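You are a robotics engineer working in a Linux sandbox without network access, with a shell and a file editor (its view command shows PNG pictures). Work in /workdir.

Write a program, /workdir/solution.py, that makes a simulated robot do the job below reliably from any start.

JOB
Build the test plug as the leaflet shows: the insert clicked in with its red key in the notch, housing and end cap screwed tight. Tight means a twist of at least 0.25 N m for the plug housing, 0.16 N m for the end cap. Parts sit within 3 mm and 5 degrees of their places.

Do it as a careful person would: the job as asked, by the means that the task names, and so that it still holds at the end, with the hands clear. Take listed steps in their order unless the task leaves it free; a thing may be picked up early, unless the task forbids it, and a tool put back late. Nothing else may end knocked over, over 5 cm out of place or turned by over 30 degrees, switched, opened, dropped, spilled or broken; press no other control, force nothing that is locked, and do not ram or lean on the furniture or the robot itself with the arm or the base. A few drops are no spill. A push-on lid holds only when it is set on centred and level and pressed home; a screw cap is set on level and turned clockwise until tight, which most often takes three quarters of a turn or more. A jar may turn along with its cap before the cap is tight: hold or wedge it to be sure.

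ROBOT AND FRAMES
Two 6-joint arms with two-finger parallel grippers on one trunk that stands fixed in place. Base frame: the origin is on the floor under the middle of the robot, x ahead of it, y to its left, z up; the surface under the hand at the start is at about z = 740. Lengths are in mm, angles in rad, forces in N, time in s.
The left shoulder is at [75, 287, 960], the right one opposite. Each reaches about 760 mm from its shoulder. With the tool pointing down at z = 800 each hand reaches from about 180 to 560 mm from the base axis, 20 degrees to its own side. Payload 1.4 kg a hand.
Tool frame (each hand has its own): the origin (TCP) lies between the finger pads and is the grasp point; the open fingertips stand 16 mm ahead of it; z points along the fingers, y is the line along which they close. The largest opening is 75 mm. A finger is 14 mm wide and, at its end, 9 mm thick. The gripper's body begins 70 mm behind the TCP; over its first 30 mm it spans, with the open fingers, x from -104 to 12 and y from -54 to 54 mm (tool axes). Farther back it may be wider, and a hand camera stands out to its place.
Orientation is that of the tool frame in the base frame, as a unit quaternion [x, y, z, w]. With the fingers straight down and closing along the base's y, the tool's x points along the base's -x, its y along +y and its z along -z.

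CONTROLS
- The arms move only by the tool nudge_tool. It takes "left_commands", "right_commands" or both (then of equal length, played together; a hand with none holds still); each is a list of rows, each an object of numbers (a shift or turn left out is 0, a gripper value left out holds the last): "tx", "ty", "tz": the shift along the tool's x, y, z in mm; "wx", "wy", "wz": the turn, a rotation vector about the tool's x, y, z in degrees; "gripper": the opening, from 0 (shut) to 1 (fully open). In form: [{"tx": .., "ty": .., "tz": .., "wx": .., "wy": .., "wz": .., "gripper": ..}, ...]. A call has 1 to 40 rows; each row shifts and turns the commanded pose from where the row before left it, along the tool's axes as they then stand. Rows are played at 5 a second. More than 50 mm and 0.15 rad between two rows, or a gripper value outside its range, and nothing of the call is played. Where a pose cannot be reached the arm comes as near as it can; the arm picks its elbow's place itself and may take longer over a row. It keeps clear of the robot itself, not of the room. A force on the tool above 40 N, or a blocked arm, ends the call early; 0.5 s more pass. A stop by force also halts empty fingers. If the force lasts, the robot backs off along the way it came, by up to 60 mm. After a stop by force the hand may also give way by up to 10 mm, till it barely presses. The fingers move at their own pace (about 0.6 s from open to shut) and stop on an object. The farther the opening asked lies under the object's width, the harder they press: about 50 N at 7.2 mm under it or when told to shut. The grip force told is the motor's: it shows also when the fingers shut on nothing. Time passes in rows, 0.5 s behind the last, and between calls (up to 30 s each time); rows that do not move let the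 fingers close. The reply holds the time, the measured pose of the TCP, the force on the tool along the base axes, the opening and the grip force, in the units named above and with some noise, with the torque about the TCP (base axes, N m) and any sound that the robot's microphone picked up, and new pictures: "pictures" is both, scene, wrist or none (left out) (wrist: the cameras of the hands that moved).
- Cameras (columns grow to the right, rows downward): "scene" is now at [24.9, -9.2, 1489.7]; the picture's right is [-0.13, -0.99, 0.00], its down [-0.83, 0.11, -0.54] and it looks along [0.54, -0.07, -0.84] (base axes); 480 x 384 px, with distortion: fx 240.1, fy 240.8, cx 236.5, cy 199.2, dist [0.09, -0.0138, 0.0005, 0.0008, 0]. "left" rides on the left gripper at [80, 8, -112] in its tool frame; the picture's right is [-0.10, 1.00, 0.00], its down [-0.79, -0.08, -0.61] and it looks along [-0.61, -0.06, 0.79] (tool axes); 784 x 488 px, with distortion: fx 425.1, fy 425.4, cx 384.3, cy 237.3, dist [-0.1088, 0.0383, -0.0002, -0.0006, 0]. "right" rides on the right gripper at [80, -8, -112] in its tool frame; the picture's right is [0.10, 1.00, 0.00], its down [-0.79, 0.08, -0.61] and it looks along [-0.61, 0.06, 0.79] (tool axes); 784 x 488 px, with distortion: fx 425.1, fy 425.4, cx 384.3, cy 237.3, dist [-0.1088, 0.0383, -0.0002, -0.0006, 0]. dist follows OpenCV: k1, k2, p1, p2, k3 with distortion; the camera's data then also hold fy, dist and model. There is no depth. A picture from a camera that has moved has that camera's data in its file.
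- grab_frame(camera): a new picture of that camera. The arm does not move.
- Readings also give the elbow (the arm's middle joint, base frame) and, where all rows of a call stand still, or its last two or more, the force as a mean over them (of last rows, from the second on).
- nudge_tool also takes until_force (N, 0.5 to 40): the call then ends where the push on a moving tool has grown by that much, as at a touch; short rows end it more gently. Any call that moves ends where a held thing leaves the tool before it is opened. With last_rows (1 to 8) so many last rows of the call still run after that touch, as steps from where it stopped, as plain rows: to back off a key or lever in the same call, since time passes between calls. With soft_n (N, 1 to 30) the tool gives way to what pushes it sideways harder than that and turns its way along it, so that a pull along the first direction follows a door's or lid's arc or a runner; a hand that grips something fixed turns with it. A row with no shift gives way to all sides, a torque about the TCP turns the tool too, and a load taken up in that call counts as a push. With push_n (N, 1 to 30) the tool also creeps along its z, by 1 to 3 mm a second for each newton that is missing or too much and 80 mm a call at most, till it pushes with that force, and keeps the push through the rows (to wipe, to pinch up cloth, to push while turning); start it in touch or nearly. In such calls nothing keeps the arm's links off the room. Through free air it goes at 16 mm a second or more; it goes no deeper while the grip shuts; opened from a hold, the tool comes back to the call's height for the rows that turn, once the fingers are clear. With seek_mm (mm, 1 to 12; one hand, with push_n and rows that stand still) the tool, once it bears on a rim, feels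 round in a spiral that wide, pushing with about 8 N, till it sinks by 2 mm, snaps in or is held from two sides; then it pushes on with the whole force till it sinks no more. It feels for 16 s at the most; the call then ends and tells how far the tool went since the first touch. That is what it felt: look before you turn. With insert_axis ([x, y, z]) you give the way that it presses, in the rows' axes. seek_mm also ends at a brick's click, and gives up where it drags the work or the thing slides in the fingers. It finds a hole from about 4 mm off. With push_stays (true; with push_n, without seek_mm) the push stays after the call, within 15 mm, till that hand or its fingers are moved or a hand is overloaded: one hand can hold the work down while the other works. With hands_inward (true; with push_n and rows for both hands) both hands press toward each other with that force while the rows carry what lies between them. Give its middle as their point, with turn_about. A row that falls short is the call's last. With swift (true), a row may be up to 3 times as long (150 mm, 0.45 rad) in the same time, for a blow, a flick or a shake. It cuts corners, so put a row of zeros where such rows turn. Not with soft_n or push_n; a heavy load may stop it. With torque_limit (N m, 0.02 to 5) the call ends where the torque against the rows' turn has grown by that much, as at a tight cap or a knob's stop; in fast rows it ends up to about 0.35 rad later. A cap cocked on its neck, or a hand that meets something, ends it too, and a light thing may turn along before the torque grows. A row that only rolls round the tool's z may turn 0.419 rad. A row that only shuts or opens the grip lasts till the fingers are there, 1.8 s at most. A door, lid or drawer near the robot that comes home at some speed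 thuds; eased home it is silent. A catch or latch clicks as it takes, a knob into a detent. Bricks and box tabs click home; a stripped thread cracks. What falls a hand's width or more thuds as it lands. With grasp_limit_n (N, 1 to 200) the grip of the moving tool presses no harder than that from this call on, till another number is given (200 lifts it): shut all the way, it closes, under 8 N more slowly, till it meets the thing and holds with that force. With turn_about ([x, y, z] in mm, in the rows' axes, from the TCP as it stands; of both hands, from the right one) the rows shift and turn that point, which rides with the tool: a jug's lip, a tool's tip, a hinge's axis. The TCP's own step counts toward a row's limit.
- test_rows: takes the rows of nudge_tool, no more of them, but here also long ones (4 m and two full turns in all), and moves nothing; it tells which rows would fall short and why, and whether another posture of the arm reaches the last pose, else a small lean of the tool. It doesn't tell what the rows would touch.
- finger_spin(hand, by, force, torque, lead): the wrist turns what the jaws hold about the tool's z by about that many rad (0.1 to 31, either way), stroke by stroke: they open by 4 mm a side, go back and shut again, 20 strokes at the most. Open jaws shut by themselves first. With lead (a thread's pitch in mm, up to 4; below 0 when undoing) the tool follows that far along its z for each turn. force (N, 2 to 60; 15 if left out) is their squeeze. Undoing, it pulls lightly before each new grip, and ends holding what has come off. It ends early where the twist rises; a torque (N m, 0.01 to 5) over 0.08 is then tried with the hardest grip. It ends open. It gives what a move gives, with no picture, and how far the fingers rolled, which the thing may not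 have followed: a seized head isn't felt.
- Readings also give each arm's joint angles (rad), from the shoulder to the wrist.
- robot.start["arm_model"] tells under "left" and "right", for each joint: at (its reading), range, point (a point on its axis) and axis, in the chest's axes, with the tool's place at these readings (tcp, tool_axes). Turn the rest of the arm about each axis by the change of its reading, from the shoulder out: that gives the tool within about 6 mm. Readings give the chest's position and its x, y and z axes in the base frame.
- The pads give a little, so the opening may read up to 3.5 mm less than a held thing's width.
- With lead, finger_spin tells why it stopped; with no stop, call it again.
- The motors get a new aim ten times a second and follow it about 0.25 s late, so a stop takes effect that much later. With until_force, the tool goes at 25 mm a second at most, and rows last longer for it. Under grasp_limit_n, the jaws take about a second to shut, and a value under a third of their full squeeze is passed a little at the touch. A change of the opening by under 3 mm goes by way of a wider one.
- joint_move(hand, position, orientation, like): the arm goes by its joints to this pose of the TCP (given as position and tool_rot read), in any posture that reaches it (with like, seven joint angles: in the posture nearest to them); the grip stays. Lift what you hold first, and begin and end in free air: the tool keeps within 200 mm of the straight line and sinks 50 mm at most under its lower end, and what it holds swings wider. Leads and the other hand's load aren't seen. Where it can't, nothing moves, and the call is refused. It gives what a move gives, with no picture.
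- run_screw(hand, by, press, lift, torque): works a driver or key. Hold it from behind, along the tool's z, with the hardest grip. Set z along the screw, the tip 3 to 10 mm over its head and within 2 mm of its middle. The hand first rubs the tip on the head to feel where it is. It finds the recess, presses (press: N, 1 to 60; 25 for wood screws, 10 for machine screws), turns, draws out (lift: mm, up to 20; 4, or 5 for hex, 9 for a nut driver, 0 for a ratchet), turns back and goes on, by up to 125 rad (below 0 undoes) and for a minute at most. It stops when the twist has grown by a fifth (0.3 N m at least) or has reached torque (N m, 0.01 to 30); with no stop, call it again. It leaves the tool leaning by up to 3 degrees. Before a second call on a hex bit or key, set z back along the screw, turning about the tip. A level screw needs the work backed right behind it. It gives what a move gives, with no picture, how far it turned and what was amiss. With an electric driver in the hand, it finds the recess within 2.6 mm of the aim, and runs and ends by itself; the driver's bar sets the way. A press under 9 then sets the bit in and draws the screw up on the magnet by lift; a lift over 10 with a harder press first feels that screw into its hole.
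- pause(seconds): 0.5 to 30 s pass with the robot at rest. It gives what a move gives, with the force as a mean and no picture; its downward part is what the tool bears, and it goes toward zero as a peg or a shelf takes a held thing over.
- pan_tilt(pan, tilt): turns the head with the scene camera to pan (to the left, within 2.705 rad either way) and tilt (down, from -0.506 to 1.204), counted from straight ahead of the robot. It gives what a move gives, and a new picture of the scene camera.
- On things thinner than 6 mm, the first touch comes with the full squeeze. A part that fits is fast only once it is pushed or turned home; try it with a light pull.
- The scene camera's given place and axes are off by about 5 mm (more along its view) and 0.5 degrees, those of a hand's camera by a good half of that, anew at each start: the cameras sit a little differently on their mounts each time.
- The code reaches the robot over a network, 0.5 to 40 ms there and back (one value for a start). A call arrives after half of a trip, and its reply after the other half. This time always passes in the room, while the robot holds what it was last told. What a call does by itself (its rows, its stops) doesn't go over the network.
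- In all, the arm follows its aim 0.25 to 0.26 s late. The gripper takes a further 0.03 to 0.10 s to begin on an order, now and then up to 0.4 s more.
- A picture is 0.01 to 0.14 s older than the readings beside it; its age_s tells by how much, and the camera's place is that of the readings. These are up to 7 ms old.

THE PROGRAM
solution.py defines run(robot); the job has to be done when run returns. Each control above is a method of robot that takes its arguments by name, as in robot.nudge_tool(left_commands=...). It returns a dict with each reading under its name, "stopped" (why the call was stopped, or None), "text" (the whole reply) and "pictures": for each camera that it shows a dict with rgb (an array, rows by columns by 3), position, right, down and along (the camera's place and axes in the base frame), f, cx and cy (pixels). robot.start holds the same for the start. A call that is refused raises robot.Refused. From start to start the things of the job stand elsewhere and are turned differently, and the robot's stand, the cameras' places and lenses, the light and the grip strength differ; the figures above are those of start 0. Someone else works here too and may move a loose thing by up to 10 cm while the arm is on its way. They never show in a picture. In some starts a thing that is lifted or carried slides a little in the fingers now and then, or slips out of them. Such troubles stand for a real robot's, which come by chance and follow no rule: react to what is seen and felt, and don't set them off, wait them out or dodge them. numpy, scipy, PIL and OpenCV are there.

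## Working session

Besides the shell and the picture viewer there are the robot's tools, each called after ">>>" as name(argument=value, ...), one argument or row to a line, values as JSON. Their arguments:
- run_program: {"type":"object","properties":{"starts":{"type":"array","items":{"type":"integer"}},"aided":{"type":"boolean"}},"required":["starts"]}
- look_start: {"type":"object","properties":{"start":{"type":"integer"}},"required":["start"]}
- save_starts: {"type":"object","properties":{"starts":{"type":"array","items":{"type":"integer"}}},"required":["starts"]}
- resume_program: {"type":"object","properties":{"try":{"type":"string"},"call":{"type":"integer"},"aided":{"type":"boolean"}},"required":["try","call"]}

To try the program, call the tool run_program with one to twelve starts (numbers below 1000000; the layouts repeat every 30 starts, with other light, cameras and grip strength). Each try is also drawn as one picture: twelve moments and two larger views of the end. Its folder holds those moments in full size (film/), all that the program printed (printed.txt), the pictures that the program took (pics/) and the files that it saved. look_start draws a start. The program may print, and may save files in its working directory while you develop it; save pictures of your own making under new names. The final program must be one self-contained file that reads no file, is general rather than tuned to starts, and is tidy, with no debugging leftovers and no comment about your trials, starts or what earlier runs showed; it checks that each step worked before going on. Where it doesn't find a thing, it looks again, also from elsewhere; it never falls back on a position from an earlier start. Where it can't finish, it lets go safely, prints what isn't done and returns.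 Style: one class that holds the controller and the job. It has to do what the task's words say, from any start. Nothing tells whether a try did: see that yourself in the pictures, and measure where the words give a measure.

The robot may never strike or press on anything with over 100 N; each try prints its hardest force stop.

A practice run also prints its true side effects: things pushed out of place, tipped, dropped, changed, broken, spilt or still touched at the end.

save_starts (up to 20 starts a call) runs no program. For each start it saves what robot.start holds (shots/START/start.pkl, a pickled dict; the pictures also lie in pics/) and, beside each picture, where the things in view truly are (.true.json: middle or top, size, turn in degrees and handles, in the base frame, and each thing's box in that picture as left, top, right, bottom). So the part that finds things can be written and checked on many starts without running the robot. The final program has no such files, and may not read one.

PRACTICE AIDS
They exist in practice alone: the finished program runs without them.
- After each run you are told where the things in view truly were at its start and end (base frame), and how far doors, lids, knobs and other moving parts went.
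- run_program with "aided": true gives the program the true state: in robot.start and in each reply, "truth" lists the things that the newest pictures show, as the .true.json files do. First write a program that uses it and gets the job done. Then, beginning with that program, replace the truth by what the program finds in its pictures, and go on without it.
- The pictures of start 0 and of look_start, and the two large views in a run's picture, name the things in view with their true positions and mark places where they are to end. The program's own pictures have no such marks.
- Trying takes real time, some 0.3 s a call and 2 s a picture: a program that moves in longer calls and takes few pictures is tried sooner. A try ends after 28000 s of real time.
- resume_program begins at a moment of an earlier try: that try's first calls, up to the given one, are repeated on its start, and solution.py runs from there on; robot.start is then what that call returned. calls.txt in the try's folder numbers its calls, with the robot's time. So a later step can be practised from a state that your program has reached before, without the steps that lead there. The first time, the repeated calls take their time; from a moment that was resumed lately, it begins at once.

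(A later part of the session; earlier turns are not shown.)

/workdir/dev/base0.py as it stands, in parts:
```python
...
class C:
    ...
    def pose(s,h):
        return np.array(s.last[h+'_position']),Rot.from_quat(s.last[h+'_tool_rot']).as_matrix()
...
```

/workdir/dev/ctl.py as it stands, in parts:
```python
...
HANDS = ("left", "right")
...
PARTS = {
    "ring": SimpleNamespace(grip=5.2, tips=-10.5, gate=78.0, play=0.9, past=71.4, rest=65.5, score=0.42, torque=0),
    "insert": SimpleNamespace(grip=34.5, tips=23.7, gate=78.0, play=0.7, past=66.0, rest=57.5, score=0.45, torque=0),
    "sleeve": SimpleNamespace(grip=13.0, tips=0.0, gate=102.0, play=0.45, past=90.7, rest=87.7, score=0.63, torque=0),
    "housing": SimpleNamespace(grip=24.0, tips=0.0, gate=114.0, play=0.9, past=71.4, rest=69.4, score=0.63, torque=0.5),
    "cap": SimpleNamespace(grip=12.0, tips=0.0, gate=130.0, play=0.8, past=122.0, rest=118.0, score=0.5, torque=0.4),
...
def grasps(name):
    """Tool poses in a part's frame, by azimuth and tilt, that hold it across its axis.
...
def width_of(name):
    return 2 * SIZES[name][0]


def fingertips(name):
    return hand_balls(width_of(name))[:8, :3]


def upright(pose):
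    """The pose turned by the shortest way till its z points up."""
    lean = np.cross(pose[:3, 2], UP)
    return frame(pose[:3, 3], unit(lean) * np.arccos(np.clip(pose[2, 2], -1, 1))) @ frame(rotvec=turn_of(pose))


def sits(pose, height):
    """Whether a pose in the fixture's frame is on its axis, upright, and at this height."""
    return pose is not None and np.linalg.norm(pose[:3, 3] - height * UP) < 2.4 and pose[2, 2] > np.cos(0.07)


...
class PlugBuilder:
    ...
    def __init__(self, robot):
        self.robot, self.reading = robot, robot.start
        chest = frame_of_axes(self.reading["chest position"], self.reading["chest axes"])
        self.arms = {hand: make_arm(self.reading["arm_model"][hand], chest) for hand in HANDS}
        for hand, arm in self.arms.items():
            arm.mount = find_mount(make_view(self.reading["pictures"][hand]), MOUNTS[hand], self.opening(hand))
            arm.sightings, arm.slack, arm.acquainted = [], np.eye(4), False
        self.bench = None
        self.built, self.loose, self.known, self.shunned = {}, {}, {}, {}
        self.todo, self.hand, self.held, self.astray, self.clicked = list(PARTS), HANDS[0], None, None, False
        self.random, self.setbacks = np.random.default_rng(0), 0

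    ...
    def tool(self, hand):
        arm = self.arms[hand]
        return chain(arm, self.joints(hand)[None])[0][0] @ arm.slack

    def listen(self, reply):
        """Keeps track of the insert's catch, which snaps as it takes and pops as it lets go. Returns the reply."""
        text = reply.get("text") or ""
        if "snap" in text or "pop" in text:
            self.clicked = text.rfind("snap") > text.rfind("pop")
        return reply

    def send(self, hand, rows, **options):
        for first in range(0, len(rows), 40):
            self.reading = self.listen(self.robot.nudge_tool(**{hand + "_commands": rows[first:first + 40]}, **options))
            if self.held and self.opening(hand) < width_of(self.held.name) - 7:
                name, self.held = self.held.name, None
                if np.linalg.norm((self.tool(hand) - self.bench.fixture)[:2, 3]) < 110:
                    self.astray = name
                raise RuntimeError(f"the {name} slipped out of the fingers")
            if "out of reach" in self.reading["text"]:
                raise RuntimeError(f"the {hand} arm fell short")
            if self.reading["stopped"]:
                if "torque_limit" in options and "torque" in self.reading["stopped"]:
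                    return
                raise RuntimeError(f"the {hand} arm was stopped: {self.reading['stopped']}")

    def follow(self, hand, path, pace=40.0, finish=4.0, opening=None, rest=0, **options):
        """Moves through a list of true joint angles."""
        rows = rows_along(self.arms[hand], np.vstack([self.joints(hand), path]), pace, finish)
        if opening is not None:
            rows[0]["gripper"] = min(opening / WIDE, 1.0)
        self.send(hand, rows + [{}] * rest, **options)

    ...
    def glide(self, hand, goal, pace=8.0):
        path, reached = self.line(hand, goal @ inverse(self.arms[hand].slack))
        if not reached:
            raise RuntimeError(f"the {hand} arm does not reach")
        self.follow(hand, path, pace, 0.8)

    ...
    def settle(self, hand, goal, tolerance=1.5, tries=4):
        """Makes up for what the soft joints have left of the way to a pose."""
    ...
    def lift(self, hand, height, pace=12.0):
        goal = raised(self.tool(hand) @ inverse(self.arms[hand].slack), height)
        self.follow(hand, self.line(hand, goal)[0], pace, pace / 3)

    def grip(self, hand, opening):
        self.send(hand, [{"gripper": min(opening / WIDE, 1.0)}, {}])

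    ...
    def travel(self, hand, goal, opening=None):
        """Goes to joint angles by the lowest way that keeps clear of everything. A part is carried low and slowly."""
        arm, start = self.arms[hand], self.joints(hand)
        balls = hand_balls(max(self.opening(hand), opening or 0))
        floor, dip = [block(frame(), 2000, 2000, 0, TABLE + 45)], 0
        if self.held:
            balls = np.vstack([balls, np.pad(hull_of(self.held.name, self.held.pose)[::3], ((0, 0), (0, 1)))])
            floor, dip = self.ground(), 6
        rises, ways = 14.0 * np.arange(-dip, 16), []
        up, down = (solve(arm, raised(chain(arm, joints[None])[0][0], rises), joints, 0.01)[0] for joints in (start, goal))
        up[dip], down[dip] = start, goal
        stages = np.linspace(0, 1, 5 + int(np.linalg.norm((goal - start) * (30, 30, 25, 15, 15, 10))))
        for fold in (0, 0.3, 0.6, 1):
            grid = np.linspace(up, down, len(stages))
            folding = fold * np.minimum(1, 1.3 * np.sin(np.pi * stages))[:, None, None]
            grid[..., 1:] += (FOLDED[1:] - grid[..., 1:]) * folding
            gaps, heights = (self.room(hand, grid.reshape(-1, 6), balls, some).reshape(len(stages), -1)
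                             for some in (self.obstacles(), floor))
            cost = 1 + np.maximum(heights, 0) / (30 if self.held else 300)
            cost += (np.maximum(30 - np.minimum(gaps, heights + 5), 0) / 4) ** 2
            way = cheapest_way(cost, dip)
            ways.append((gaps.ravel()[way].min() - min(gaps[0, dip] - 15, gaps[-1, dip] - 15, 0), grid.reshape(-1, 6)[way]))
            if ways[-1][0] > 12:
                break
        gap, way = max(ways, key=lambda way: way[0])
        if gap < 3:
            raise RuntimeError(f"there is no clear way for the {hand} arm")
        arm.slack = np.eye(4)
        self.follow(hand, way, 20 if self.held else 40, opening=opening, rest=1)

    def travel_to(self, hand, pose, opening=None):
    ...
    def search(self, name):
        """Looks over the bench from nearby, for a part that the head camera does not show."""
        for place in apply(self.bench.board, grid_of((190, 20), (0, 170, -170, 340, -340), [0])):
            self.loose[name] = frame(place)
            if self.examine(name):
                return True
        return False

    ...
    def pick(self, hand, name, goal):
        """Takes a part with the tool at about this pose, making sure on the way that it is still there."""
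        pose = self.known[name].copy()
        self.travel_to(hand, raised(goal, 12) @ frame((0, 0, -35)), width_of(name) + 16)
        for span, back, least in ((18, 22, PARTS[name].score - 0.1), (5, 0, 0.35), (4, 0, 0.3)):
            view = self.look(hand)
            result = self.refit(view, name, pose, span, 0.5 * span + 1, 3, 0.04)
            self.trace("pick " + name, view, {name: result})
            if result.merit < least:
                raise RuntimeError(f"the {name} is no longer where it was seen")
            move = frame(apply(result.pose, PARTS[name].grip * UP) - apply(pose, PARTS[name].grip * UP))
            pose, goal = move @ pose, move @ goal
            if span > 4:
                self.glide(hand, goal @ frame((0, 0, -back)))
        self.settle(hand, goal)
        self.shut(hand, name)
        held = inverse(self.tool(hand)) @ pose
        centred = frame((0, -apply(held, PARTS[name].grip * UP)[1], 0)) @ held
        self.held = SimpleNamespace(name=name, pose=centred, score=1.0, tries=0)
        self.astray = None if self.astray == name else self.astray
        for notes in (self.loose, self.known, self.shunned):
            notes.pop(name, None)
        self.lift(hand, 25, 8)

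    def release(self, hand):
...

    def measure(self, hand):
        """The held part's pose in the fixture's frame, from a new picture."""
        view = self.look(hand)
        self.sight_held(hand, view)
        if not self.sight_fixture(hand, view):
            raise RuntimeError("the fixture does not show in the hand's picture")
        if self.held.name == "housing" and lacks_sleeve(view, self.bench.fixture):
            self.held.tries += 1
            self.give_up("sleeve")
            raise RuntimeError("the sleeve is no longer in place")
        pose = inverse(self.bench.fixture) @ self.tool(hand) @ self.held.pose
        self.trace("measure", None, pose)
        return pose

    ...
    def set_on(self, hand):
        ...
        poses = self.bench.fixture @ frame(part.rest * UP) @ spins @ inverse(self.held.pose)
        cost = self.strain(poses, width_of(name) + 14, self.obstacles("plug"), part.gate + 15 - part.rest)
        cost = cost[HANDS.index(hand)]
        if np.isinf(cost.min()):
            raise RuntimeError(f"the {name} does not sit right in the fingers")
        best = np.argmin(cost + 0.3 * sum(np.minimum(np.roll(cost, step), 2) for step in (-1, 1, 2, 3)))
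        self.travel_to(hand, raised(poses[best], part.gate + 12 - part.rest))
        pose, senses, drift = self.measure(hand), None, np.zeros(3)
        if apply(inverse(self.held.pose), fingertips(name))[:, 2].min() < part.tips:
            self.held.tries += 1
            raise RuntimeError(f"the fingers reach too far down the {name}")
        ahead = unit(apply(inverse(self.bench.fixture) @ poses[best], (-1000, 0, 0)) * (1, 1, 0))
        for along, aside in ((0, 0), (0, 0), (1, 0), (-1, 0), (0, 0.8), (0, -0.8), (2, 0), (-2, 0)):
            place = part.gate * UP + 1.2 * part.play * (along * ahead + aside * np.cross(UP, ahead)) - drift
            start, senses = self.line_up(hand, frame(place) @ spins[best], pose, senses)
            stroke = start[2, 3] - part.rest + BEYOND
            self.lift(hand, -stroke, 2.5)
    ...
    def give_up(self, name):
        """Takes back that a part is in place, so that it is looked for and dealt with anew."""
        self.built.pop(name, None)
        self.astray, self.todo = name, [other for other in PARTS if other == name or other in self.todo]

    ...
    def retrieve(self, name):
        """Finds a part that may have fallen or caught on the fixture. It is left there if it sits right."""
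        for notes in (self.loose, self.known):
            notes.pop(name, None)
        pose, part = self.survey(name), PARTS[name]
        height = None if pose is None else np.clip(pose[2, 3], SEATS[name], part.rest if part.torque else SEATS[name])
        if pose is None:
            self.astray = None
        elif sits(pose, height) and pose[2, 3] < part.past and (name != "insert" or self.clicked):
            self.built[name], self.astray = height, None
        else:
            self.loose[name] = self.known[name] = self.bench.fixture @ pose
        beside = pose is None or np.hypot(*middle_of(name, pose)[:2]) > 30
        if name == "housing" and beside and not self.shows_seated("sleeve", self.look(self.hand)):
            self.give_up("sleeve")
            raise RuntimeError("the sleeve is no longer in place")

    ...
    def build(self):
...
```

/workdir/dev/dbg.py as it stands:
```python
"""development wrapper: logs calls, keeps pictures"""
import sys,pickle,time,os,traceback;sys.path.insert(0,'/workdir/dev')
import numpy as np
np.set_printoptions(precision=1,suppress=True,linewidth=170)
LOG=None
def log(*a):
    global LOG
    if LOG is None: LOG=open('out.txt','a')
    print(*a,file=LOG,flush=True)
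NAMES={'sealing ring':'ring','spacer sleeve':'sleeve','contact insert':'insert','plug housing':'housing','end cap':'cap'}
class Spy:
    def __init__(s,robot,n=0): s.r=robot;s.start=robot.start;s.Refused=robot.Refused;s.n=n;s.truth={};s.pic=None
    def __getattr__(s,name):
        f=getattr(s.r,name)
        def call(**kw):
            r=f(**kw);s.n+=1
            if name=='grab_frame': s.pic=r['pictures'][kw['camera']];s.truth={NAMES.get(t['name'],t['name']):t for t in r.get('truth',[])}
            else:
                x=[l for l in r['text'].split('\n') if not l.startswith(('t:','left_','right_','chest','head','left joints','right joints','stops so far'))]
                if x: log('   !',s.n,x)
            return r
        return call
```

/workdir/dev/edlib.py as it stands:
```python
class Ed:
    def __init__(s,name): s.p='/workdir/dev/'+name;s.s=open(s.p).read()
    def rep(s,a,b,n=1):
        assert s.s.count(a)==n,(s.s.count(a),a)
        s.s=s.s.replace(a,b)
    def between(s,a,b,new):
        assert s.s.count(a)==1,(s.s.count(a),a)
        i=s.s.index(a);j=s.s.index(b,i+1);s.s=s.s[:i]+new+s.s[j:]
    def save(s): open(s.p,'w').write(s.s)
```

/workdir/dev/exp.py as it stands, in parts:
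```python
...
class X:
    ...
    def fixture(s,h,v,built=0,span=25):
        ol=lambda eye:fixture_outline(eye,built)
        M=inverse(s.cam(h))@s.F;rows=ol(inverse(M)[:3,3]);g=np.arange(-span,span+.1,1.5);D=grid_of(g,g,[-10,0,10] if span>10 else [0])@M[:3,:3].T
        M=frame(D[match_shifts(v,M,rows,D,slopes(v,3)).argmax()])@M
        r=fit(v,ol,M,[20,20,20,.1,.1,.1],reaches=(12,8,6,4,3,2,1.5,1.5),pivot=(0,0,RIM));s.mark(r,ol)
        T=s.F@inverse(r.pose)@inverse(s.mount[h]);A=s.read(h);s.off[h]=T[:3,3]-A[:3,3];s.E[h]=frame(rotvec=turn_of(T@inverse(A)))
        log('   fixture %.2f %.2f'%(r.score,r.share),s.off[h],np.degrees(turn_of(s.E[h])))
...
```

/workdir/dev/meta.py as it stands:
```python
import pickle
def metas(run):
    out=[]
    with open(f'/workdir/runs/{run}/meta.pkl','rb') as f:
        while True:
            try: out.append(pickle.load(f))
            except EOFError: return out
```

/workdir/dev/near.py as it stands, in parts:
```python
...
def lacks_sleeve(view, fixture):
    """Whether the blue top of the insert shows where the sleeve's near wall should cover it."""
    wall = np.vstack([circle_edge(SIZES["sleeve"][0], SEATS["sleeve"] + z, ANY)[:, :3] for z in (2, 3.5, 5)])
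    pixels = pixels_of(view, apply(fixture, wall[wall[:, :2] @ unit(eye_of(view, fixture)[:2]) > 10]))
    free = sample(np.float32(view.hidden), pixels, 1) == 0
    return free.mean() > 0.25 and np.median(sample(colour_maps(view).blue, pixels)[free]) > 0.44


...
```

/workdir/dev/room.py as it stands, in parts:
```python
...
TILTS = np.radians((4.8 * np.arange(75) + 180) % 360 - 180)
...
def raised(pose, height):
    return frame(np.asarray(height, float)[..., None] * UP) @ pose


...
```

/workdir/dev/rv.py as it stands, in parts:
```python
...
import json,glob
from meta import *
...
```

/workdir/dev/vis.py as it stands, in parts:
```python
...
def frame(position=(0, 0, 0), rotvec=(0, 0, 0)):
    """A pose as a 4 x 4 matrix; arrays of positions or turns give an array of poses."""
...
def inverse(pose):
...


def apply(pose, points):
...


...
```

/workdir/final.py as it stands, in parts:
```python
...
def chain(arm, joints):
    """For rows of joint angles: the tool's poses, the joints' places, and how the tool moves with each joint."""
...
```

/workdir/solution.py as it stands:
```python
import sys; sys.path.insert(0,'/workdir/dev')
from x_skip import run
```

```bash
cd /workdir; grep -h "ERROR.*slipped" runs/0[456]*/out.txt | cut -d' ' -f3- | sort | uniq -c; for f in $(grep -l "housing slipped" runs/0[456]*/out.txt); do echo "## $f"; grep -B1 -A3 "housing slipped" $f | cut -c1-170; done; cat > dev/thover.py <<'E'
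import glob,re,numpy as np
np.set_printoptions(precision=1,suppress=True)
Z={}
for f in sorted(glob.glob('/workdir/runs/0[56]*/out.txt')):
    name=None
    for l in open(f):
        m=re.search(r' pick (\w+)',l)
        if m: name=m[1]
        m=re.search(r'   at \[([^\]]*)\]',l)
        if m and name: Z.setdefault(name,[]).append([float(x) for x in m[1].split()]);name=None
for k,v in Z.items():
    v=np.array(v);print(k,len(v),'z',np.percentile(v[:,2],[0,2,10,50,90,100]),'xy',np.percentile(np.hypot(v[:,0],v[:,1]),[50,90,100]))
E
python3 dev/thover.py; sed -n 166,174p runs/064_start248/calls.txt
```

```text
      1 the cap slipped out of the fingers
     13 the housing slipped out of the fingers
      2 the insert slipped out of the fingers
     10 the ring slipped out of the fingers
## runs/043_start2/out.txt
   ! 163 ['stopped in row 10 (left hand): the held thing left the tool; the commanded pose is now the measured one']
163 ERROR the housing slipped out of the fingers
== housing call 165 t 469 setbacks 1
167 inspect l h 0.32/1.00 [424.8  68.7 803.2] [-1.  -1.4]  f0.82/0.56
167 inspect l h 0.51/1.00 [424.7  67.6 793.6] [-2.7 -0.9] 
## runs/043_start8/out.txt
   ! 146 ['stopped in row 11 (right hand): the held thing left the tool; the commanded pose is now the measured one']
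146 ERROR the housing slipped out of the fingers
   ! 148 ['heard: thud, thud']
== housing call 148 t 409 setbacks 1
150 inspect r h 0.35/1.00 [422.   77.6 802.4] [0.9 1. ]  f0.82/0.56
## runs/050_start114/out.txt
   ! 159 ['stopped in row 8 (left hand): the held thing left the tool; the commanded pose is now the measured one']
159 ERROR the housing slipped out of the fingers
== insert call 161 t 561 setbacks 2
165 examine l h 0.77/1.00 [492.2 134.6 739.1] [ 0.1 -0.7] 
165 twin l s 0.52/1.00 [496.5 114.3 747.2] [ 13.  -16.4] 
--
   ! 441 ['stopped in row 9 (left hand): the held thing left the tool; the commanded pose is now the measured one']
441 ERROR the housing slipped out of the fingers
== housing call 443 t 1409 setbacks 1
449 survey housing m 0.47 s 0.47/0.92 rel [-14.7  18.1  79.9] mid [397.9  26.2 815.5] tilt 104 TRUE ([353.0, -4.0, 771.0], 0)  f0.76/1.00 f0.72/1.00 f0.84/1.00
453 examine l h 0.80/1.00 [348.6  -5.9 742.3] [0.1 0.1] 
--
   ! 489 ['stopped in row 12 (left hand): the held thing left the tool; the commanded pose is now the measured one']
489 ERROR the housing slipped out of the fingers
== housing call 491 t 1593 setbacks 1
497 survey housing m 0.48 s 0.48/0.97 rel [ 41.9 -34.7  46.9] mid [435.6 105.8 804.5] tilt 61 TRUE ([489.0, 180.0, 771.0], 0)  f0.78/1.00 f0.78/1.00 f0.84/1.00
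497 plan housing 27.6 left az 315 tilt 85 ('PUT', array([511.5, 154.7, 771. ]))
--
   ! 532 ['stopped in row 10 (left hand): the held thing left the tool; the commanded pose is now the measured one']
532 ERROR the housing slipped out of the fingers
== housing call 534 t 1803 setbacks 4
540 survey housing m 0.45 s 0.45/0.98 rel [-13.5 -55.6  28.2] mid [449.6 122.6 773.6] tilt 85 TRUE ([488.0, 159.0, 771.0], 0)  f0.83/1.00 f0.79/1.00 f0.78/1.00
544 examine l h 0.78/1.00 [484.8 158.5 738.8] [-0.1 -0.7] 
## runs/052_start142/out.txt
150 pick housing r h 0.70/1.00 [ 679.3 -176.8  740. ] [1.8 1.1] 
155 ERROR the housing slipped out of the fingers
== housing call 157 t 448 setbacks 1
161 examine r h 0.73/1.00 [519.4 -99.  738.8] [0.5 0.5] 
161 plan housing 0.4 right az 300 tilt 0 
## runs/052_start144/out.txt
   ! 119 ['stopped in row 12 (left hand): the held thing left the tool; the commanded pose is now the measured one']
119 ERROR the housing slipped out of the fingers
== housing call 121 t 329 setbacks 1
128 survey housing m 0.40 s 0.42/0.98 rel [-45.    5.1  36. ] mid [428.9  12.9 777.5] tilt 92 TRUE ([525.0, 144.0, 771.0], 0)  f0.77/1.00 f0.79/1.00 f0.77/1.00
129 inspect r s 0.77/1.00 [421.5  71.3 830.5] [ 0.1 -0.4]  f0.85/0.62
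--
   ! 146 ['stopped in row 9 (left hand): the held thing left the tool; the commanded pose is now the measured one']
146 ERROR the housing slipped out of the fingers
== housing call 148 t 435 setbacks 2
155 survey housing m 0.36 s 0.36/0.92 rel [ 35.7 -64.8  18.8] mid [437.4 128.  788.3] tilt 29 TRUE ([523.0, 145.0, 771.0], 0)  f0.74/1.00 f0.78/1.00 f0.79/1.00
156 inspect r s 0.74/1.00 [421.7  72.1 829.7] [0.2 0. ]  f0.90/0.62
## runs/057_start163/out.txt
   ! 106 ['stopped in row 21 (right hand): the held thing left the tool; the commanded pose is now the measured one']
106 ERROR the housing slipped out of the fingers
== housing call 108 t 370 setbacks 1
112 examine r h 0.78/1.00 [481.4  -7.  762.6] [-41.1  39.8] 
121 examine l h 0.69/1.00 [490.2 -15.2 758.1] [-40.7  40.3]  f0.79/1.00 f0.80/0.94 f0.80/0.94
## runs/058_start151/out.txt
   ! 125 ['stopped in row 9 (right hand): the held thing left the tool; the commanded pose is now the measured one']
125 ERROR the housing slipped out of the fingers
== housing call 127 t 353 setbacks 1
131 examine r h 0.80/1.00 [479.8 -60.  744.3] [-9.3  9.8] 
131 plan housing 0.9 right az 0 tilt 0 
## runs/060_start233/out.txt
   ! 176 ['stopped in row 12 (right hand): the held thing left the tool; the commanded pose is now the measured one']
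176 ERROR the housing slipped out of the fingers
== housing call 178 t 475 setbacks 1
182 examine r h 0.71/1.00 [ 504.1 -310.   745.3] [ 11.  -10.5] 
182 plan housing 4.3 right az 285 tilt -5 
## runs/064_start248/out.txt
168 pick housing l h 0.76/1.00 [269.9 -86.4 745. ] [-0.1  0.7] 
171 ERROR the housing slipped out of the fingers
== housing call 173 t 509 setbacks 1
179 survey housing m 0.73 s 0.73/1.00 rel [-0.1  0.1 69.4] mid [420.7  76.9 842.9] tilt 1 TRUE ([424.0, 71.0, 843.0], 0)  f0.91/0.40 f0.92/0.40 f0.88/0.41
== screw call 179 t 526
ring 94 z [ 90.5  91.2  93.4  96.2  98.5 101.5] xy [3.  4.2 6. ]
insert 86 z [79.6 86.9 91.1 94.8 97.2 99.9] xy [2.4 4.2 5.3]
sleeve 81 z [108.9 113.6 115.9 118.6 122.5 125.7] xy [2.4 4.9 7.3]
housing 81 z [ 63.5  87.4 125.  128.5 131.3 132.6] xy [2.7 5.1 7.9]
cap 80 z [128.  134.6 140.5 144.2 147.9 149.3] xy [2.6 4.7 7.8]
166 492.8 s grab_frame
167 495.9 s nudge_tool
168 495.9 s grab_frame
169 497.7 s nudge_tool
170 499.6 s nudge_tool
171 505.8 s nudge_tool
172 506.9 s nudge_tool
173 509.2 s nudge_tool
174 513.4 s nudge_tool
```

```bash
cd /workdir/dev; sed -n 392,405p vis.py; cat > tw.py <<'E'
from rv import *
import os
W={}
for d in sorted(glob.glob('/workdir/runs/0[456]*')):
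    if not os.path.exists(d+'/meta.pkl'): continue
    run=os.path.basename(d);cur=[]
    try: M=metas(run)
    except Exception: continue
    for m in M+[dict(held=None)]:
        if m.get('held'): cur.append(m)
        elif cur:
            w=np.array([c['w'] for c in cur]);name=cur[0]['held']['name']
            P=[inverse(c['held']['pose']) for c in cur];tip=[apply(p,(0,0,16))[2] for p in P]
            W.setdefault(name,[]).append((int(run[:3]),int(run.split('start')[1]),cur[0]['n'],w[0],w.min(),w.max(),tip[0],np.min(tip),np.max(tip),np.max(tip)-tip[0]));cur=[]
for k,v in W.items():
    v=np.array(v);print(k,len(v),width_of(k));print(np.percentile(v[:,3:],[0,2,50,98,100],axis=0));print(v[np.argsort(v[:,4])[:3]]);print(v[np.argsort(-v[:,-1])[:3]])
E
python3 tw.py
```

```text
FOOT, PLATE, BLOCK, FLANGE, RIM = 2.8, 8.0, 32.3, 59.1, 72.4

SHAPES = {
    "insert": turned_shape([(-1, 0, ANY, 0), (12.96, 0, ANY, 0.5), (12.96, 37.6, ANY, 0.5), (9.2, 37.6, ANY, 0.3),
                            (9.2, 42.6, ANY, 0.5), (-1, 42.6, ANY, 0)], BLUE),
    "sleeve": turned_shape([(9.53, 0, DARK, 0.4), (12.57, 0, ANY, 0.5), (12.57, 21.0, ANY, 0.5),
                            (9.53, 21.0, DARK, 0.8)], ANY),
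    "housing": turned_shape([(17, 0, ANY, 0), (21, 0, ANY, 0.5), (21, 31.7, ANY, 0), (17, 49.2, ANY, 1),
                             (12.08, 49.2, ANY, 0), (12.08, 61.4, ANY, 1), (8.93, 61.4, ANY, 1.5),
                             (8.93, 46, ANY, 0)], ANY),
    "cap": turned_shape([(13.3, 0, DARK, 1), (16.9, 0, ANY, 0.5), (16.9, 15.2, ANY, 0.3), (15.05, 19.4, ANY, 0.7),
                         (-1, 19.4, ANY, 0), (-1, 15, ANY, 0), (13.3, 15, ANY, 0)], ORANGE),
}
SEATS = {"ring": 59.1, "insert": 50.2, "sleeve": 87.7, "housing": 63.7, "cap": 112.8}
ring 197 42.4
[[39.  36.3 39.2 -6.9 -9.3 -6.9  0. ]
 [39.6 39.5 39.6 -5.2 -7.6 -5.2  0. ]
 [40.3 40.3 40.3 -2.1 -2.7 -2.1  0. ]
 [40.7 40.7 40.7  1.5  1.4  1.6  0.4]
 [40.9 40.9 40.9  4.8  3.7  5.3  4. ]]
[[ 41.   17.   33.   39.7  36.3  39.7  -4.9  -7.   -4.9   0. ]
 [ 45.   97.   36.   39.   38.8  39.2  -2.1  -9.3  -2.1   0. ]
 [ 45.  101.   27.   39.2  39.2  39.2  -2.6  -2.6  -2.6   0. ]]
[[ 44.   90.   37.   39.5  39.5  39.5   1.3   1.3   5.3   4. ]
 [ 43.    0.   35.   40.5  40.5  40.5  -1.9  -1.9   0.9   2.8]
 [ 54.  152.   65.   40.4  40.3  40.4  -0.   -0.    1.2   1.2]]
insert 153 26
[[23.1 23.1 23.3 25.  25.  25.9  0. ]
 [23.3 23.3 23.3 26.5 26.1 27.   0. ]
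 [24.2 24.2 24.2 29.2 28.6 29.8  0. ]
 [24.6 24.6 24.6 38.5 38.5 38.6  4.6]
 [24.7 24.7 24.7 39.7 39.7 39.7  6.9]]
[[ 57.  179.   61.   23.1  23.1  23.6  26.1  26.1  27.5   1.4]
 [ 57.  172.   99.   23.2  23.2  23.3  27.8  27.3  27.9   0.1]
 [ 58.  197.   61.   23.3  23.3  23.3  30.4  29.9  30.4   0. ]]
[[ 54.  150.   70.   24.5  24.5  24.5  31.4  31.4  38.3   6.9]
 [ 64.  325.   50.   24.5  24.5  24.5  27.7  27.7  33.8   6.1]
 [ 58.  210.   94.   24.6  24.6  24.6  28.2  28.2  34.2   6. ]]
sleeve 118 25.2
[[22.9 22.9 22.9  2.8  1.8  2.8  0. ]
 [23.  23.  23.   4.8  2.7  4.8  0. ]
 [23.5 23.5 23.5  6.9  6.3  7.   0. ]
 [23.9 23.9 23.9 11.4 10.5 11.6  2.1]
 [24.1 24.1 24.1 15.2 15.2 15.2  3.6]]
[[ 58.  189.   95.   22.9  22.9  22.9   7.4   7.4   7.7   0.3]
 [ 44.   93.   83.   23.   23.   23.    8.2   7.    8.2   0. ]
 [ 58.  182.  113.   23.   23.   23.1  12.3   8.4  13.1   0.8]]
[[ 54.  173.   83.   23.4  23.4  23.4   7.5   7.5  11.1   3.6]
 [ 64.  325.   88.   23.2  23.2  23.2   6.9   6.9  10.3   3.3]
 [ 57.  170.  103.   23.4  23.4  23.4   5.7   5.7   7.8   2.2]]
housing 123 42
[[37.8 36.5 37.8 14.6 14.6 15.3  0. ]
 [40.5 40.1 40.5 15.9 15.7 16.3  0. ]
 [41.1 41.1 41.1 17.8 17.5 17.9  0. ]
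 [41.5 41.5 41.5 24.3 24.3 29.  10.4]
 [41.7 41.7 41.7 25.6 25.6 33.9 15.1]]
[[ 44.   98.  159.   40.8  36.5  40.8  18.3  18.3  31.3  13.1]
 [ 64.  252.  242.   37.8  37.8  37.8  18.8  18.8  33.9  15.1]
 [ 43.   17.  117.   40.4  39.7  40.4  18.3  18.3  29.6  11.3]]
[[ 64.  252.  242.   37.8  37.8  37.8  18.8  18.8  33.9  15.1]
 [ 44.   98.  159.   40.8  36.5  40.8  18.3  18.3  31.3  13.1]
 [ 43.   17.  117.   40.4  39.7  40.4  18.3  18.3  29.6  11.3]]
cap 125 34
[[31.5 31.5 31.5  3.3  3.3  4.2  0. ]
 [31.6 31.5 31.6  4.1  4.1  4.9  0. ]
 [32.3 32.3 32.3  6.   5.9  7.3  0.9]
 [33.  32.8 33.  13.7 12.2 14.5  6.7]
 [33.2 33.  33.2 18.4 18.4 18.4 10.1]]
[[ 45.  102.  187.   31.5  31.5  31.5   5.8   5.8  12.3   6.5]
 [ 50.  114.  905.   33.2  31.5  33.2   4.4   4.4   8.9   4.5]
 [ 50.  114.  693.   31.5  31.5  31.5  18.4  18.4  18.4   0. ]]
[[  50.   114.  1115.    31.8   31.8   31.8    4.6    4.6   14.7   10.1]
 [  50.   114.   708.    32.8   31.8   32.8    5.     5.    14.1    9.1]
 [  60.   233.   264.    31.6   31.6   31.6    5.2    5.2   12.1    6.9]]
```

```bash
cd /workdir/dev; cat > e23.py <<'E'
from edlib import *
e=Ed('ctl.py')
e.between('''            if self.held and self.opening(hand) < width_of(self.held.name) - 7:''','''            if "out of reach" in''','''            if self.held:
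                self.check_grip(hand)
''')
e.rep('''    def send(self, hand, rows, **options):''','''    def check_grip(self, hand):
        """Raises if the held part is gone, or if the housing has slid till the fingers hold only its cone or neck."""
        held, opening = self.held, self.opening(hand)
        if held.name == "housing" and 18 < opening < held.opening - 2:
            slide = np.interp(opening, (23, 33, 39), (53, 44, 32)) - fingertips_on(held).mean()
            held.pose, held.opening, held.score, held.tries = held.pose @ frame(-slide * UP), opening, 1.0, 2
            raise RuntimeError("the housing slid down in the fingers")
        if opening < held.opening - 5.5:
            self.held = None
            if np.linalg.norm((self.tool(hand) - self.bench.fixture)[:2, 3]) < 110:
                self.astray = held.name
            raise RuntimeError(f"the {held.name} slipped out of the fingers")

    def send(self, hand, rows, **options):''')
e.rep('''def upright(pose):''','''def fingertips_on(held):
    """How far above a held part's foot the fingertips reach."""
    return apply(inverse(held.pose), fingertips(held.name))[:, 2].min()


def upright(pose):''')
e.rep("fingertips_on(held).mean()","fingertips_on(held)")
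e.rep("if apply(inverse(self.held.pose), fingertips(name))[:, 2].min() < part.tips:","if fingertips_on(self.held) < part.tips:")
e.rep("pose=centred, score=1.0, tries=0)","pose=centred, opening=self.opening(hand), score=1.0, tries=0)")
e.rep('''        self.lift(hand, 25, 8)
''','''        self.sleeve_seen = False
        self.lift(hand, 55 if self.off_axis(pose) < 25 else 25, 8)
''')
e.rep("if np.linalg.norm((self.tool(hand) - self.bench.fixture)[:2, 3]) < 110:","if self.off_axis(self.tool(hand)) < 110:")
e.rep('''    def listen(self, reply):''','''    def off_axis(self, poses):
        """How far a pose, or each of several, lies from the plug's axis."""
        return np.linalg.norm((poses - self.bench.fixture)[..., :2, 3], axis=-1)

    def listen(self, reply):''')
e.rep('''        """Goes to joint angles by the lowest way that keeps clear of everything. A part is carried low and slowly."""
''','''        """Goes to joint angles by the lowest way that keeps clear of everything.

        A part is carried low and slowly, with a halt short of the plug, so that its grip is checked before it gets there.
        """
''')
e.rep('''        self.follow(hand, way, 20 if self.held else 40, opening=opening, rest=1)
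''','''        halt = np.argmax(self.off_axis(chain(arm, way)[0] @ self.held.pose) < 45) if self.held else 0
        if halt > 1:
            self.follow(hand, way[:halt], 20)
        self.follow(hand, way[halt:], 20 if self.held else 40, opening=opening, rest=1)
''')
e.between('''        if self.held.name == "housing" and lacks_sleeve''','''        pose = inverse(self.bench.fixture) @ self.tool(hand) @ self.held.pose''','''        if self.held.name == "housing":
            self.check_sleeve(view)
''')
e.rep('''    def measure(self, hand):''','''    def check_sleeve(self, view):
        """Makes sure that the sleeve is still in place, before the held housing hides it."""
        self.sleeve_seen = not lacks_sleeve(view, self.bench.fixture)
        if not self.sleeve_seen:
            self.held.tries += 1
            self.give_up("sleeve")
            raise RuntimeError("the sleeve is no longer in place")

    def measure(self, hand):''')
e.rep('''        """Finds a part that may have fallen or caught on the fixture. It is left there if it sits right."""
''','''        """Finds a part that may have fallen or caught on the fixture. It is left there if it is known to sit right."""
''')
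e.rep('''        if pose is None:
            self.astray = None
        elif sits(pose, height) and pose[2, 3] < part.past and (name != "insert" or self.clicked):''','''        sound = {"insert": self.clicked, "housing": self.sleeve_seen}.get(name, True)
        if pose is None:
            self.astray = None
        elif sits(pose, height) and pose[2, 3] < part.past and sound:''')
e.rep('''        self.todo, self.hand, self.held, self.astray, self.clicked = list(PARTS), HANDS[0], None, None, False
''','''        self.todo, self.hand, self.held, self.astray = list(PARTS), HANDS[0], None, None
        self.clicked, self.sleeve_seen = False, False
''')
e.save()
E
python3 e23.py; cat room.py; python3 -c "
from ctl import *
np.set_printoptions(precision=1,suppress=True)
print(fingertips('housing'))
for t in (0,3,6):
    g=grasps('housing')[0,t];print(np.degrees(TILTS[t]),fingertips_on(SimpleNamespace(name='housing',pose=inverse(g))),apply(g,(0,0,16)))
"; grep -n "housing call 227" -A22 ../runs/064_start252/out.txt | cut -c1-150; grep -c "housing does not sit" ../runs/0[456]*/out.txt | grep -v ":0"
```

```text
from near import *

DOWN = np.diag([-1.0, 1.0, -1.0, 1.0])
AZIMUTHS = np.radians(np.arange(0, 360, 15))
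TILTS = np.radians((4.8 * np.arange(75) + 180) % 360 - 180)


def pointing(azimuth, tilt):
    """The tool with its camera looking along the azimuth, and its fingers tilted that way from straight down."""
    azimuth, tilt = (np.asarray(angle, float)[..., None] for angle in (azimuth, tilt))
    return frame(rotvec=azimuth * UP) @ frame(rotvec=tilt * (0, -1, 0)) @ DOWN


def raised(pose, height):
    return frame(np.asarray(height, float)[..., None] * UP) @ pose


def block(pose, x, y, low, high, radius=0.0):
    """An obstacle: a box of half widths x and y, grown sideways by a radius."""
    return inverse(pose @ frame((0, 0, (low + high) / 2))), np.array([x, y, (high - low) / 2]), radius


def clearance(points, obstacles):
    """The distance of each point from the nearest obstacle."""
    nearest = np.full(points.shape[:-1], 1e3, np.float32)
    for to_local, half, radius in obstacles:
        local = points @ np.float32(to_local[:3, :3].T) + np.float32(to_local[:3, 3])
        x, y, z = np.moveaxis(np.abs(local) - np.float32(half), -1, 0)
        side = np.hypot(np.maximum(x, 0), np.maximum(y, 0)) + np.minimum(np.maximum(x, y), 0) - np.float32(radius)
        nearest = np.minimum(nearest, np.hypot(np.maximum(side, 0), np.maximum(z, 0)) + np.minimum(np.maximum(side, z), 0))
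    return nearest


def hand_balls(opening):
    """Balls (x, y, z, radius) in the tool's axes that fill the fingers, the gripper's body and the camera."""
    finger = [(5.2, 0, 16, 0), (-5.3, 0, 16, 0), (6, 3, 16, 0), (-5, 3, 16, 0), (6, 5, 2, 0), (-8, 5, 2, 1), (-17, 1, 3, 1),
              (6, 8, -12, 1), (-12, 8, -12, 2), (-30, 2, -12, 2), (9, 12, -30, 3), (-18, 12, -30, 3), (-45, 4, -29, 3),
              (13, 18, -52, 5), (-20, 18, -52, 5), (-62, 8, -50, 5)]
    fingers = [(x, side * (y + opening / 2), z, radius) for x, y, z, radius in finger for side in (-1, 1)]
    body = [(x, y, -80, 14) for x in (-94, -70, -46, -22, 2) for y in (-44, -15, 15, 44)]
    camera = [(80, -8, -112, 15), (80, 8, -112, 15), (55, 0, -116, 18), (28, 0, -120, 20)]
    return np.array(fingers + body + camera + [(-44, 0, -125, 58), (-44, 0, -170, 55)], float)


def cheapest_way(cost, level):
    """The flat indices of the cheapest way through a grid of stages and levels, which begins and ends at a level."""
    index = np.arange(cost.size).reshape(cost.shape)
    moves = [(index[:, :-1], index[:, 1:]), (index[:, 1:], index[:, :-1]), (index[:-1], index[1:]),
             (index[:-1, :-1], index[1:, 1:]), (index[:-1, 1:], index[1:, :-1])]
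    starts, ends = (np.concatenate([part.ravel() for part in side]) for side in zip(*moves))
    graph = csr_matrix((cost.ravel()[ends], (starts, ends)), shape=(cost.size, cost.size))
    before, way = dijkstra(graph, indices=index[0, level], return_predecessors=True)[1], [index[-1, level]]
    while before[way[0]] >= 0:
        way.insert(0, before[way[0]])
    return way
[[  5.2 -21.   16. ]
 [  5.2  21.   16. ]
 [ -5.3 -21.   16. ]
 [ -5.3  21.   16. ]
 [  6.  -24.   16. ]
 [  6.   24.   16. ]
 [ -5.  -24.   16. ]
 [ -5.   24.   16. ]]
0.0 18.0 [ 0.  0. 18.]
14.400000000000004 16.69636171023908 [ 1.5  0.  18.2]
28.800000000000008 15.85163787512652 [ 2.9  0.  18.7]
107:== housing call 227 t 612 setbacks 0
108-231 examine r h 0.86/1.00 [ 423.3 -273.4  744.6] [0.4 0.3] 
109-231 plan housing 0.0 right az 45 tilt 0 
110-233 pick housing r h 0.75/1.00 [ 423.  -273.4  745.8] [0.2 0.2] 
111-235 pick housing r h 0.75/1.00 [ 422.9 -273.3  745.6] [0.3 0.2] 
112-237 pick housing r h 0.73/1.00 [ 423.2 -273.8  745.3] [0.2 0.3] 
113-242    at [ -4.3   1.5 116. ] [ 1.1 -0.7]   h0.76/0.86 f0.81/0.56 G [ 1.  -0.5 49.8]
114-244    at [  1.   -2.1 115.7] [-0.2  0.3]   h0.77/0.86 f0.82/0.54 G [ 1.1 -0.5 49.8]
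115-246    at [  0.4   0.  114. ] [-0.2 -0.2]   h0.74/0.86 f0.80/0.54 G [ 1.1 -0.5 49.9]
116-248    at [ 0.2  0.  70. ] [ 0.  -0.1]   h0.78/0.86 f0.86/0.50 G [ 1.2 -0.6 50.2]
117-252 inspect r h 0.82/1.00 [431.2 -69.5 812.6] [0.  0.1]  f0.83/0.44
118-252    at [ 0.  -0.  69.7] [ 0.  -0.1]   G 
119-== screw call 252 t 672
120-252 stroke right (np.int64(1), np.int64(0), np.int64(0)) 15
121-257 turned 209.37 209.37 [-0.37, 0.58, 0.07]
122-262 turned 209.48 418.85 [-0.07, -0.03, 0.08]
123-268 turned 209.52 628.37 [-0.34, 0.18, 0.13]
124-273 turned 209.69 838.06 [0.03, 0.16, 0.09]
125-278 turned 208.97 1047.03 [-0.3, 0.42, 0.12]
126-283 turned 209.23 1256.26 [-0.05, -0.18, -0.01]
127-   ! 288 ['stopped in row 27 (right hand): the torque grew by the amount asked; the commanded pose is now the measured one']
128-289 torque 187.0 [0.15, -0.28, 0.17]
129-290 torque 189.2 [-0.17, 0.34, 0.37]
../runs/052_start128/out.txt:1
../runs/052_start146/out.txt:1
```

```bash
cd /workdir; sed -i 's/self.follow(hand, way\[:halt\], 20)/self.follow(hand, way[:halt], 20, rest=1)/' dev/ctl.py; cat > dev/x_slide.py <<'E'
from full import *
import full
START=int(os.getcwd().split('start')[-1])
SLIDE={257:36,258:22,259:29,260:40}
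class X(Dev):
    done=False
    def pick(s,hand,name,goal):
        super().pick(hand,name,goal)
        if name=='housing' and not s.done and START in SLIDE:
            s.done=True;held=s.held;s.held=None
            s.glide(hand,raised(goal,-1),4);s.settle(hand,goal);s.grip(hand,56)
            s.glide(hand,raised(goal,SLIDE[START]),4);s.settle(hand,raised(goal,SLIDE[START]))
            s.send(hand,[{'gripper':0},{}]);s.lift(hand,20,8)
            log('SLID',SLIDE[START],s.opening(hand));s.held=held
    def screw(s,name):
        if name=='housing' and not s.done and START not in SLIDE:
            s.done=True;s.sleeve_seen=False;s.give_up(name);raise RuntimeError('TEST fallen on thread')
        super().screw(name)
def run(robot):
    if START>262: return full.run(robot)
    t=time.time();b=X(Spy(robot))
    try: b.build()
    except Exception: log(traceback.format_exc());print('CRASH')
    log('END t %.0f real %.0f'%(b.reading['t'],time.time()-t))
E
printf "import sys; sys.path.insert(0,'/workdir/dev')\nfrom x_slide import run\n" > solution.py; python3 dev/build.py /tmp/f.py
```

```text
unused: ['run', '__init__'] lines 1984 longest 124
```

>>> run_program(
  starts=[257,258,259,260,261,262,263,264],
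  aided=true,
)

```text
start 257: the program ran to its end; ended at 778 s after 291 calls; force stops 0; side effects: none; picture: runs/065_start257/film.png
truly, at the start (base frame, mm): sealing ring middle [523.0, -170.0, 757.0], turned -135.0 degrees; spacer sleeve middle [605.0, -190.0, 751.0], turned -91.0 degrees; contact insert middle [524.0, -78.0, 765.0], turned -73.0 degrees; plug housing middle [352.0, -134.0, 771.0], turned 84.0 degrees; end cap middle [692.0, -28.0, 750.0], turned -24.0 degrees; peg board middle [523.0, -170.0, 747.0], turned -135.0 degrees; leaflet middle [730.0, -262.0, 873.0], turned -131.0 degrees
truly, at the end (base frame, mm): sealing ring middle [424.0, -70.0, 804.0], turned 24.0 degrees; spacer sleeve middle [425.0, -71.0, 841.0], turned -114.0 degrees; contact insert middle [423.0, -70.0, 817.0], turned -135.0 degrees; plug housing middle [424.0, -71.0, 837.0], turned 149.0 degrees; end cap middle [424.0, -71.0, 866.0], turned -4.0 degrees; terminal block middle [322.0, -756.0, 753.0], turned -140.0 degrees; bench bin middle [354.0, -792.0, 782.0], turned -135.0 degrees

start 258: the program ran to its end; ended at 759 s after 277 calls; force stops 0; side effects: none; picture: runs/065_start258/film.png
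truly, at the start (base frame, mm): sealing ring middle [559.0, 7.0, 757.0], turned -135.0 degrees; spacer sleeve middle [556.0, 151.0, 751.0], turned -24.0 degrees; contact insert middle [466.0, 206.0, 765.0], turned -31.0 degrees; plug housing middle [376.0, -173.0, 771.0], turned 147.0 degrees; end cap middle [494.0, -170.0, 750.0], turned -12.0 degrees; peg board middle [559.0, 7.0, 747.0], turned -135.0 degrees
truly, at the end (base frame, mm): sealing ring middle [460.0, 106.0, 804.0], turned -162.0 degrees; plug housing middle [460.0, 106.0, 837.0], turned -120.0 degrees; end cap middle [460.0, 106.0, 866.0], turned 61.0 degrees; terminal block middle [357.0, -579.0, 753.0], turned -140.0 degrees; bench bin middle [389.0, -615.0, 782.0], turned -135.0 degrees; terminal block middle [421.0, -651.0, 753.0], turned -130.0 degrees

start 259: the program ran to its end; ended at 951 s after 321 calls; force stops 0; side effects: none; picture: runs/065_start259/film.png
truly, at the start (base frame, mm): sealing ring middle [575.0, 9.0, 757.0], turned -128.0 degrees; spacer sleeve middle [592.0, 84.0, 757.0], turned -143.0 degrees; contact insert middle [348.0, 90.0, 765.0], turned -83.0 degrees; plug housing middle [480.0, -37.0, 775.0], turned 27.0 degrees; end cap middle [366.0, -29.0, 750.0], turned 171.0 degrees; leaflet middle [625.0, -261.0, 873.0], turned -145.0 degrees; peg board middle [575.0, 9.0, 747.0], turned -128.0 degrees
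truly, at the end (base frame, mm): sealing ring middle [424.0, 70.0, 804.0], turned -156.0 degrees; plug housing middle [424.0, 71.0, 837.0], turned -1.0 degrees; end cap middle [424.0, 71.0, 866.0], turned 96.0 degrees; terminal block middle [322.0, -614.0, 753.0], turned -140.0 degrees; bench bin middle [354.0, -650.0, 782.0], turned -135.0 degrees; terminal block middle [386.0, -687.0, 753.0], turned -130.0 degrees

start 260: the program ran to its end; ended at 853 s after 314 calls; force stops 0; side effects: none; picture: runs/065_start260/film.png
truly, at the start (base frame, mm): sealing ring middle [507.0, -7.0, 757.0], turned -140.0 degrees; spacer sleeve middle [327.0, -168.0, 751.0], turned 103.0 degrees; contact insert middle [631.0, 64.0, 771.0], turned -162.0 degrees; plug housing middle [323.0, 7.0, 771.0], turned 61.0 degrees; end cap middle [592.0, 191.0, 750.0], turned -64.0 degrees; peg board middle [507.0, -7.0, 747.0], turned -140.0 degrees; leaflet middle [625.0, -199.0, 873.0], turned -132.0 degrees
truly, at the end (base frame, mm): sealing ring middle [424.0, 71.0, 804.0], turned -169.0 degrees; plug housing middle [424.0, 71.0, 837.0], turned -116.0 degrees; end cap middle [424.0, 71.0, 866.0], turned 103.0 degrees; terminal block middle [322.0, -614.0, 753.0], turned -140.0 degrees; bench bin middle [354.0, -650.0, 782.0], turned -135.0 degrees; terminal block middle [386.0, -687.0, 753.0], turned -130.0 degrees

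start 261: the program ran to its end; ended at 800 s after 279 calls; force stops 0; side effects: none; picture: runs/065_start261/film.png
truly, at the start (base frame, mm): sealing ring middle [581.0, -217.0, 757.0], turned -129.0 degrees; spacer sleeve middle [383.0, -337.0, 751.0], turned 167.0 degrees; contact insert middle [537.0, -134.0, 765.0], turned 114.0 degrees; plug housing middle [418.0, -206.0, 771.0], turned 128.0 degrees; end cap middle [521.0, -241.0, 756.0], turned -115.0 degrees; peg board middle [581.0, -217.0, 747.0], turned -129.0 degrees; leaflet middle [687.0, -399.0, 873.0], turned -124.0 degrees
truly, at the end (base frame, mm): spacer sleeve middle [460.0, -106.0, 841.0], turned -14.0 degrees; plug housing middle [460.0, -106.0, 837.0], turned -52.0 degrees; end cap middle [460.0, -106.0, 866.0], turned 3.0 degrees

start 262: the program ran to its end; ended at 981 s after 341 calls; force stops 0; side effects: none; picture: runs/065_start262/film.png
truly, at the start (base frame, mm): sealing ring middle [523.0, 99.0, 757.0], turned -45.0 degrees; spacer sleeve middle [327.0, 149.0, 751.0], turned -69.0 degrees; contact insert middle [513.0, 202.0, 753.0], turned 133.0 degrees; plug housing middle [682.0, -168.0, 771.0], turned 109.0 degrees; end cap middle [480.0, 39.0, 750.0], turned 161.0 degrees; peg board middle [523.0, 99.0, 747.0], turned -45.0 degrees; leaflet middle [609.0, 281.0, 873.0], turned -45.0 degrees
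truly, at the end (base frame, mm): sealing ring middle [425.0, 0.0, 804.0], turned -32.0 degrees; plug housing middle [424.0, 0.0, 837.0], turned 125.0 degrees; end cap middle [424.0, 0.0, 866.0], turned -46.0 degrees; insulating tape middle [368.0, 721.0, 749.0], turned -45.0 degrees

start 263: the program ran to its end; ended at 660 s after 256 calls; force stops 0; side effects: none; picture: runs/065_start263/film.png
truly, at the start (base frame, mm): sealing ring middle [559.0, -205.0, 757.0], turned -135.0 degrees; spacer sleeve middle [394.0, -334.0, 751.0], turned 30.0 degrees; contact insert middle [554.0, -25.0, 765.0], turned -81.0 degrees; plug housing middle [483.0, -379.0, 771.0], turned 44.0 degrees; end cap middle [608.0, -162.0, 756.0], turned -33.0 degrees; peg board middle [559.0, -205.0, 747.0], turned -135.0 degrees
truly, at the end (base frame, mm): spacer sleeve middle [460.0, -106.0, 841.0], turned 76.0 degrees; contact insert middle [459.0, -105.0, 817.0], turned -136.0 degrees; plug housing middle [460.0, -106.0, 837.0], turned 79.0 degrees; end cap middle [460.0, -106.0, 866.0], turned -64.0 degrees

start 264: the program ran to its end; ended at 662 s after 243 calls; force stops 0; side effects: none; picture: runs/065_start264/film.png
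truly, at the start (base frame, mm): sealing ring middle [523.0, -28.0, 757.0], turned -135.0 degrees; spacer sleeve middle [648.0, 204.0, 751.0], turned -131.0 degrees; contact insert middle [567.0, 110.0, 765.0], turned 128.0 degrees; plug housing middle [496.0, 131.0, 771.0], turned -39.0 degrees; end cap middle [283.0, -78.0, 750.0], turned 98.0 degrees; peg board middle [523.0, -28.0, 747.0], turned -135.0 degrees; leaflet middle [577.0, -191.0, 873.0], turned -134.0 degrees
truly, at the end (base frame, mm): sealing ring middle [424.0, 71.0, 804.0], turned -162.0 degrees; plug housing middle [424.0, 71.0, 837.0], turned -179.0 degrees; end cap middle [424.0, 71.0, 866.0], turned -128.0 degrees; terminal block middle [322.0, -614.0, 753.0], turned -140.0 degrees; bench bin middle [354.0, -650.0, 782.0], turned -135.0 degrees; terminal block middle [386.0, -687.0, 753.0], turned -130.0 degrees
```

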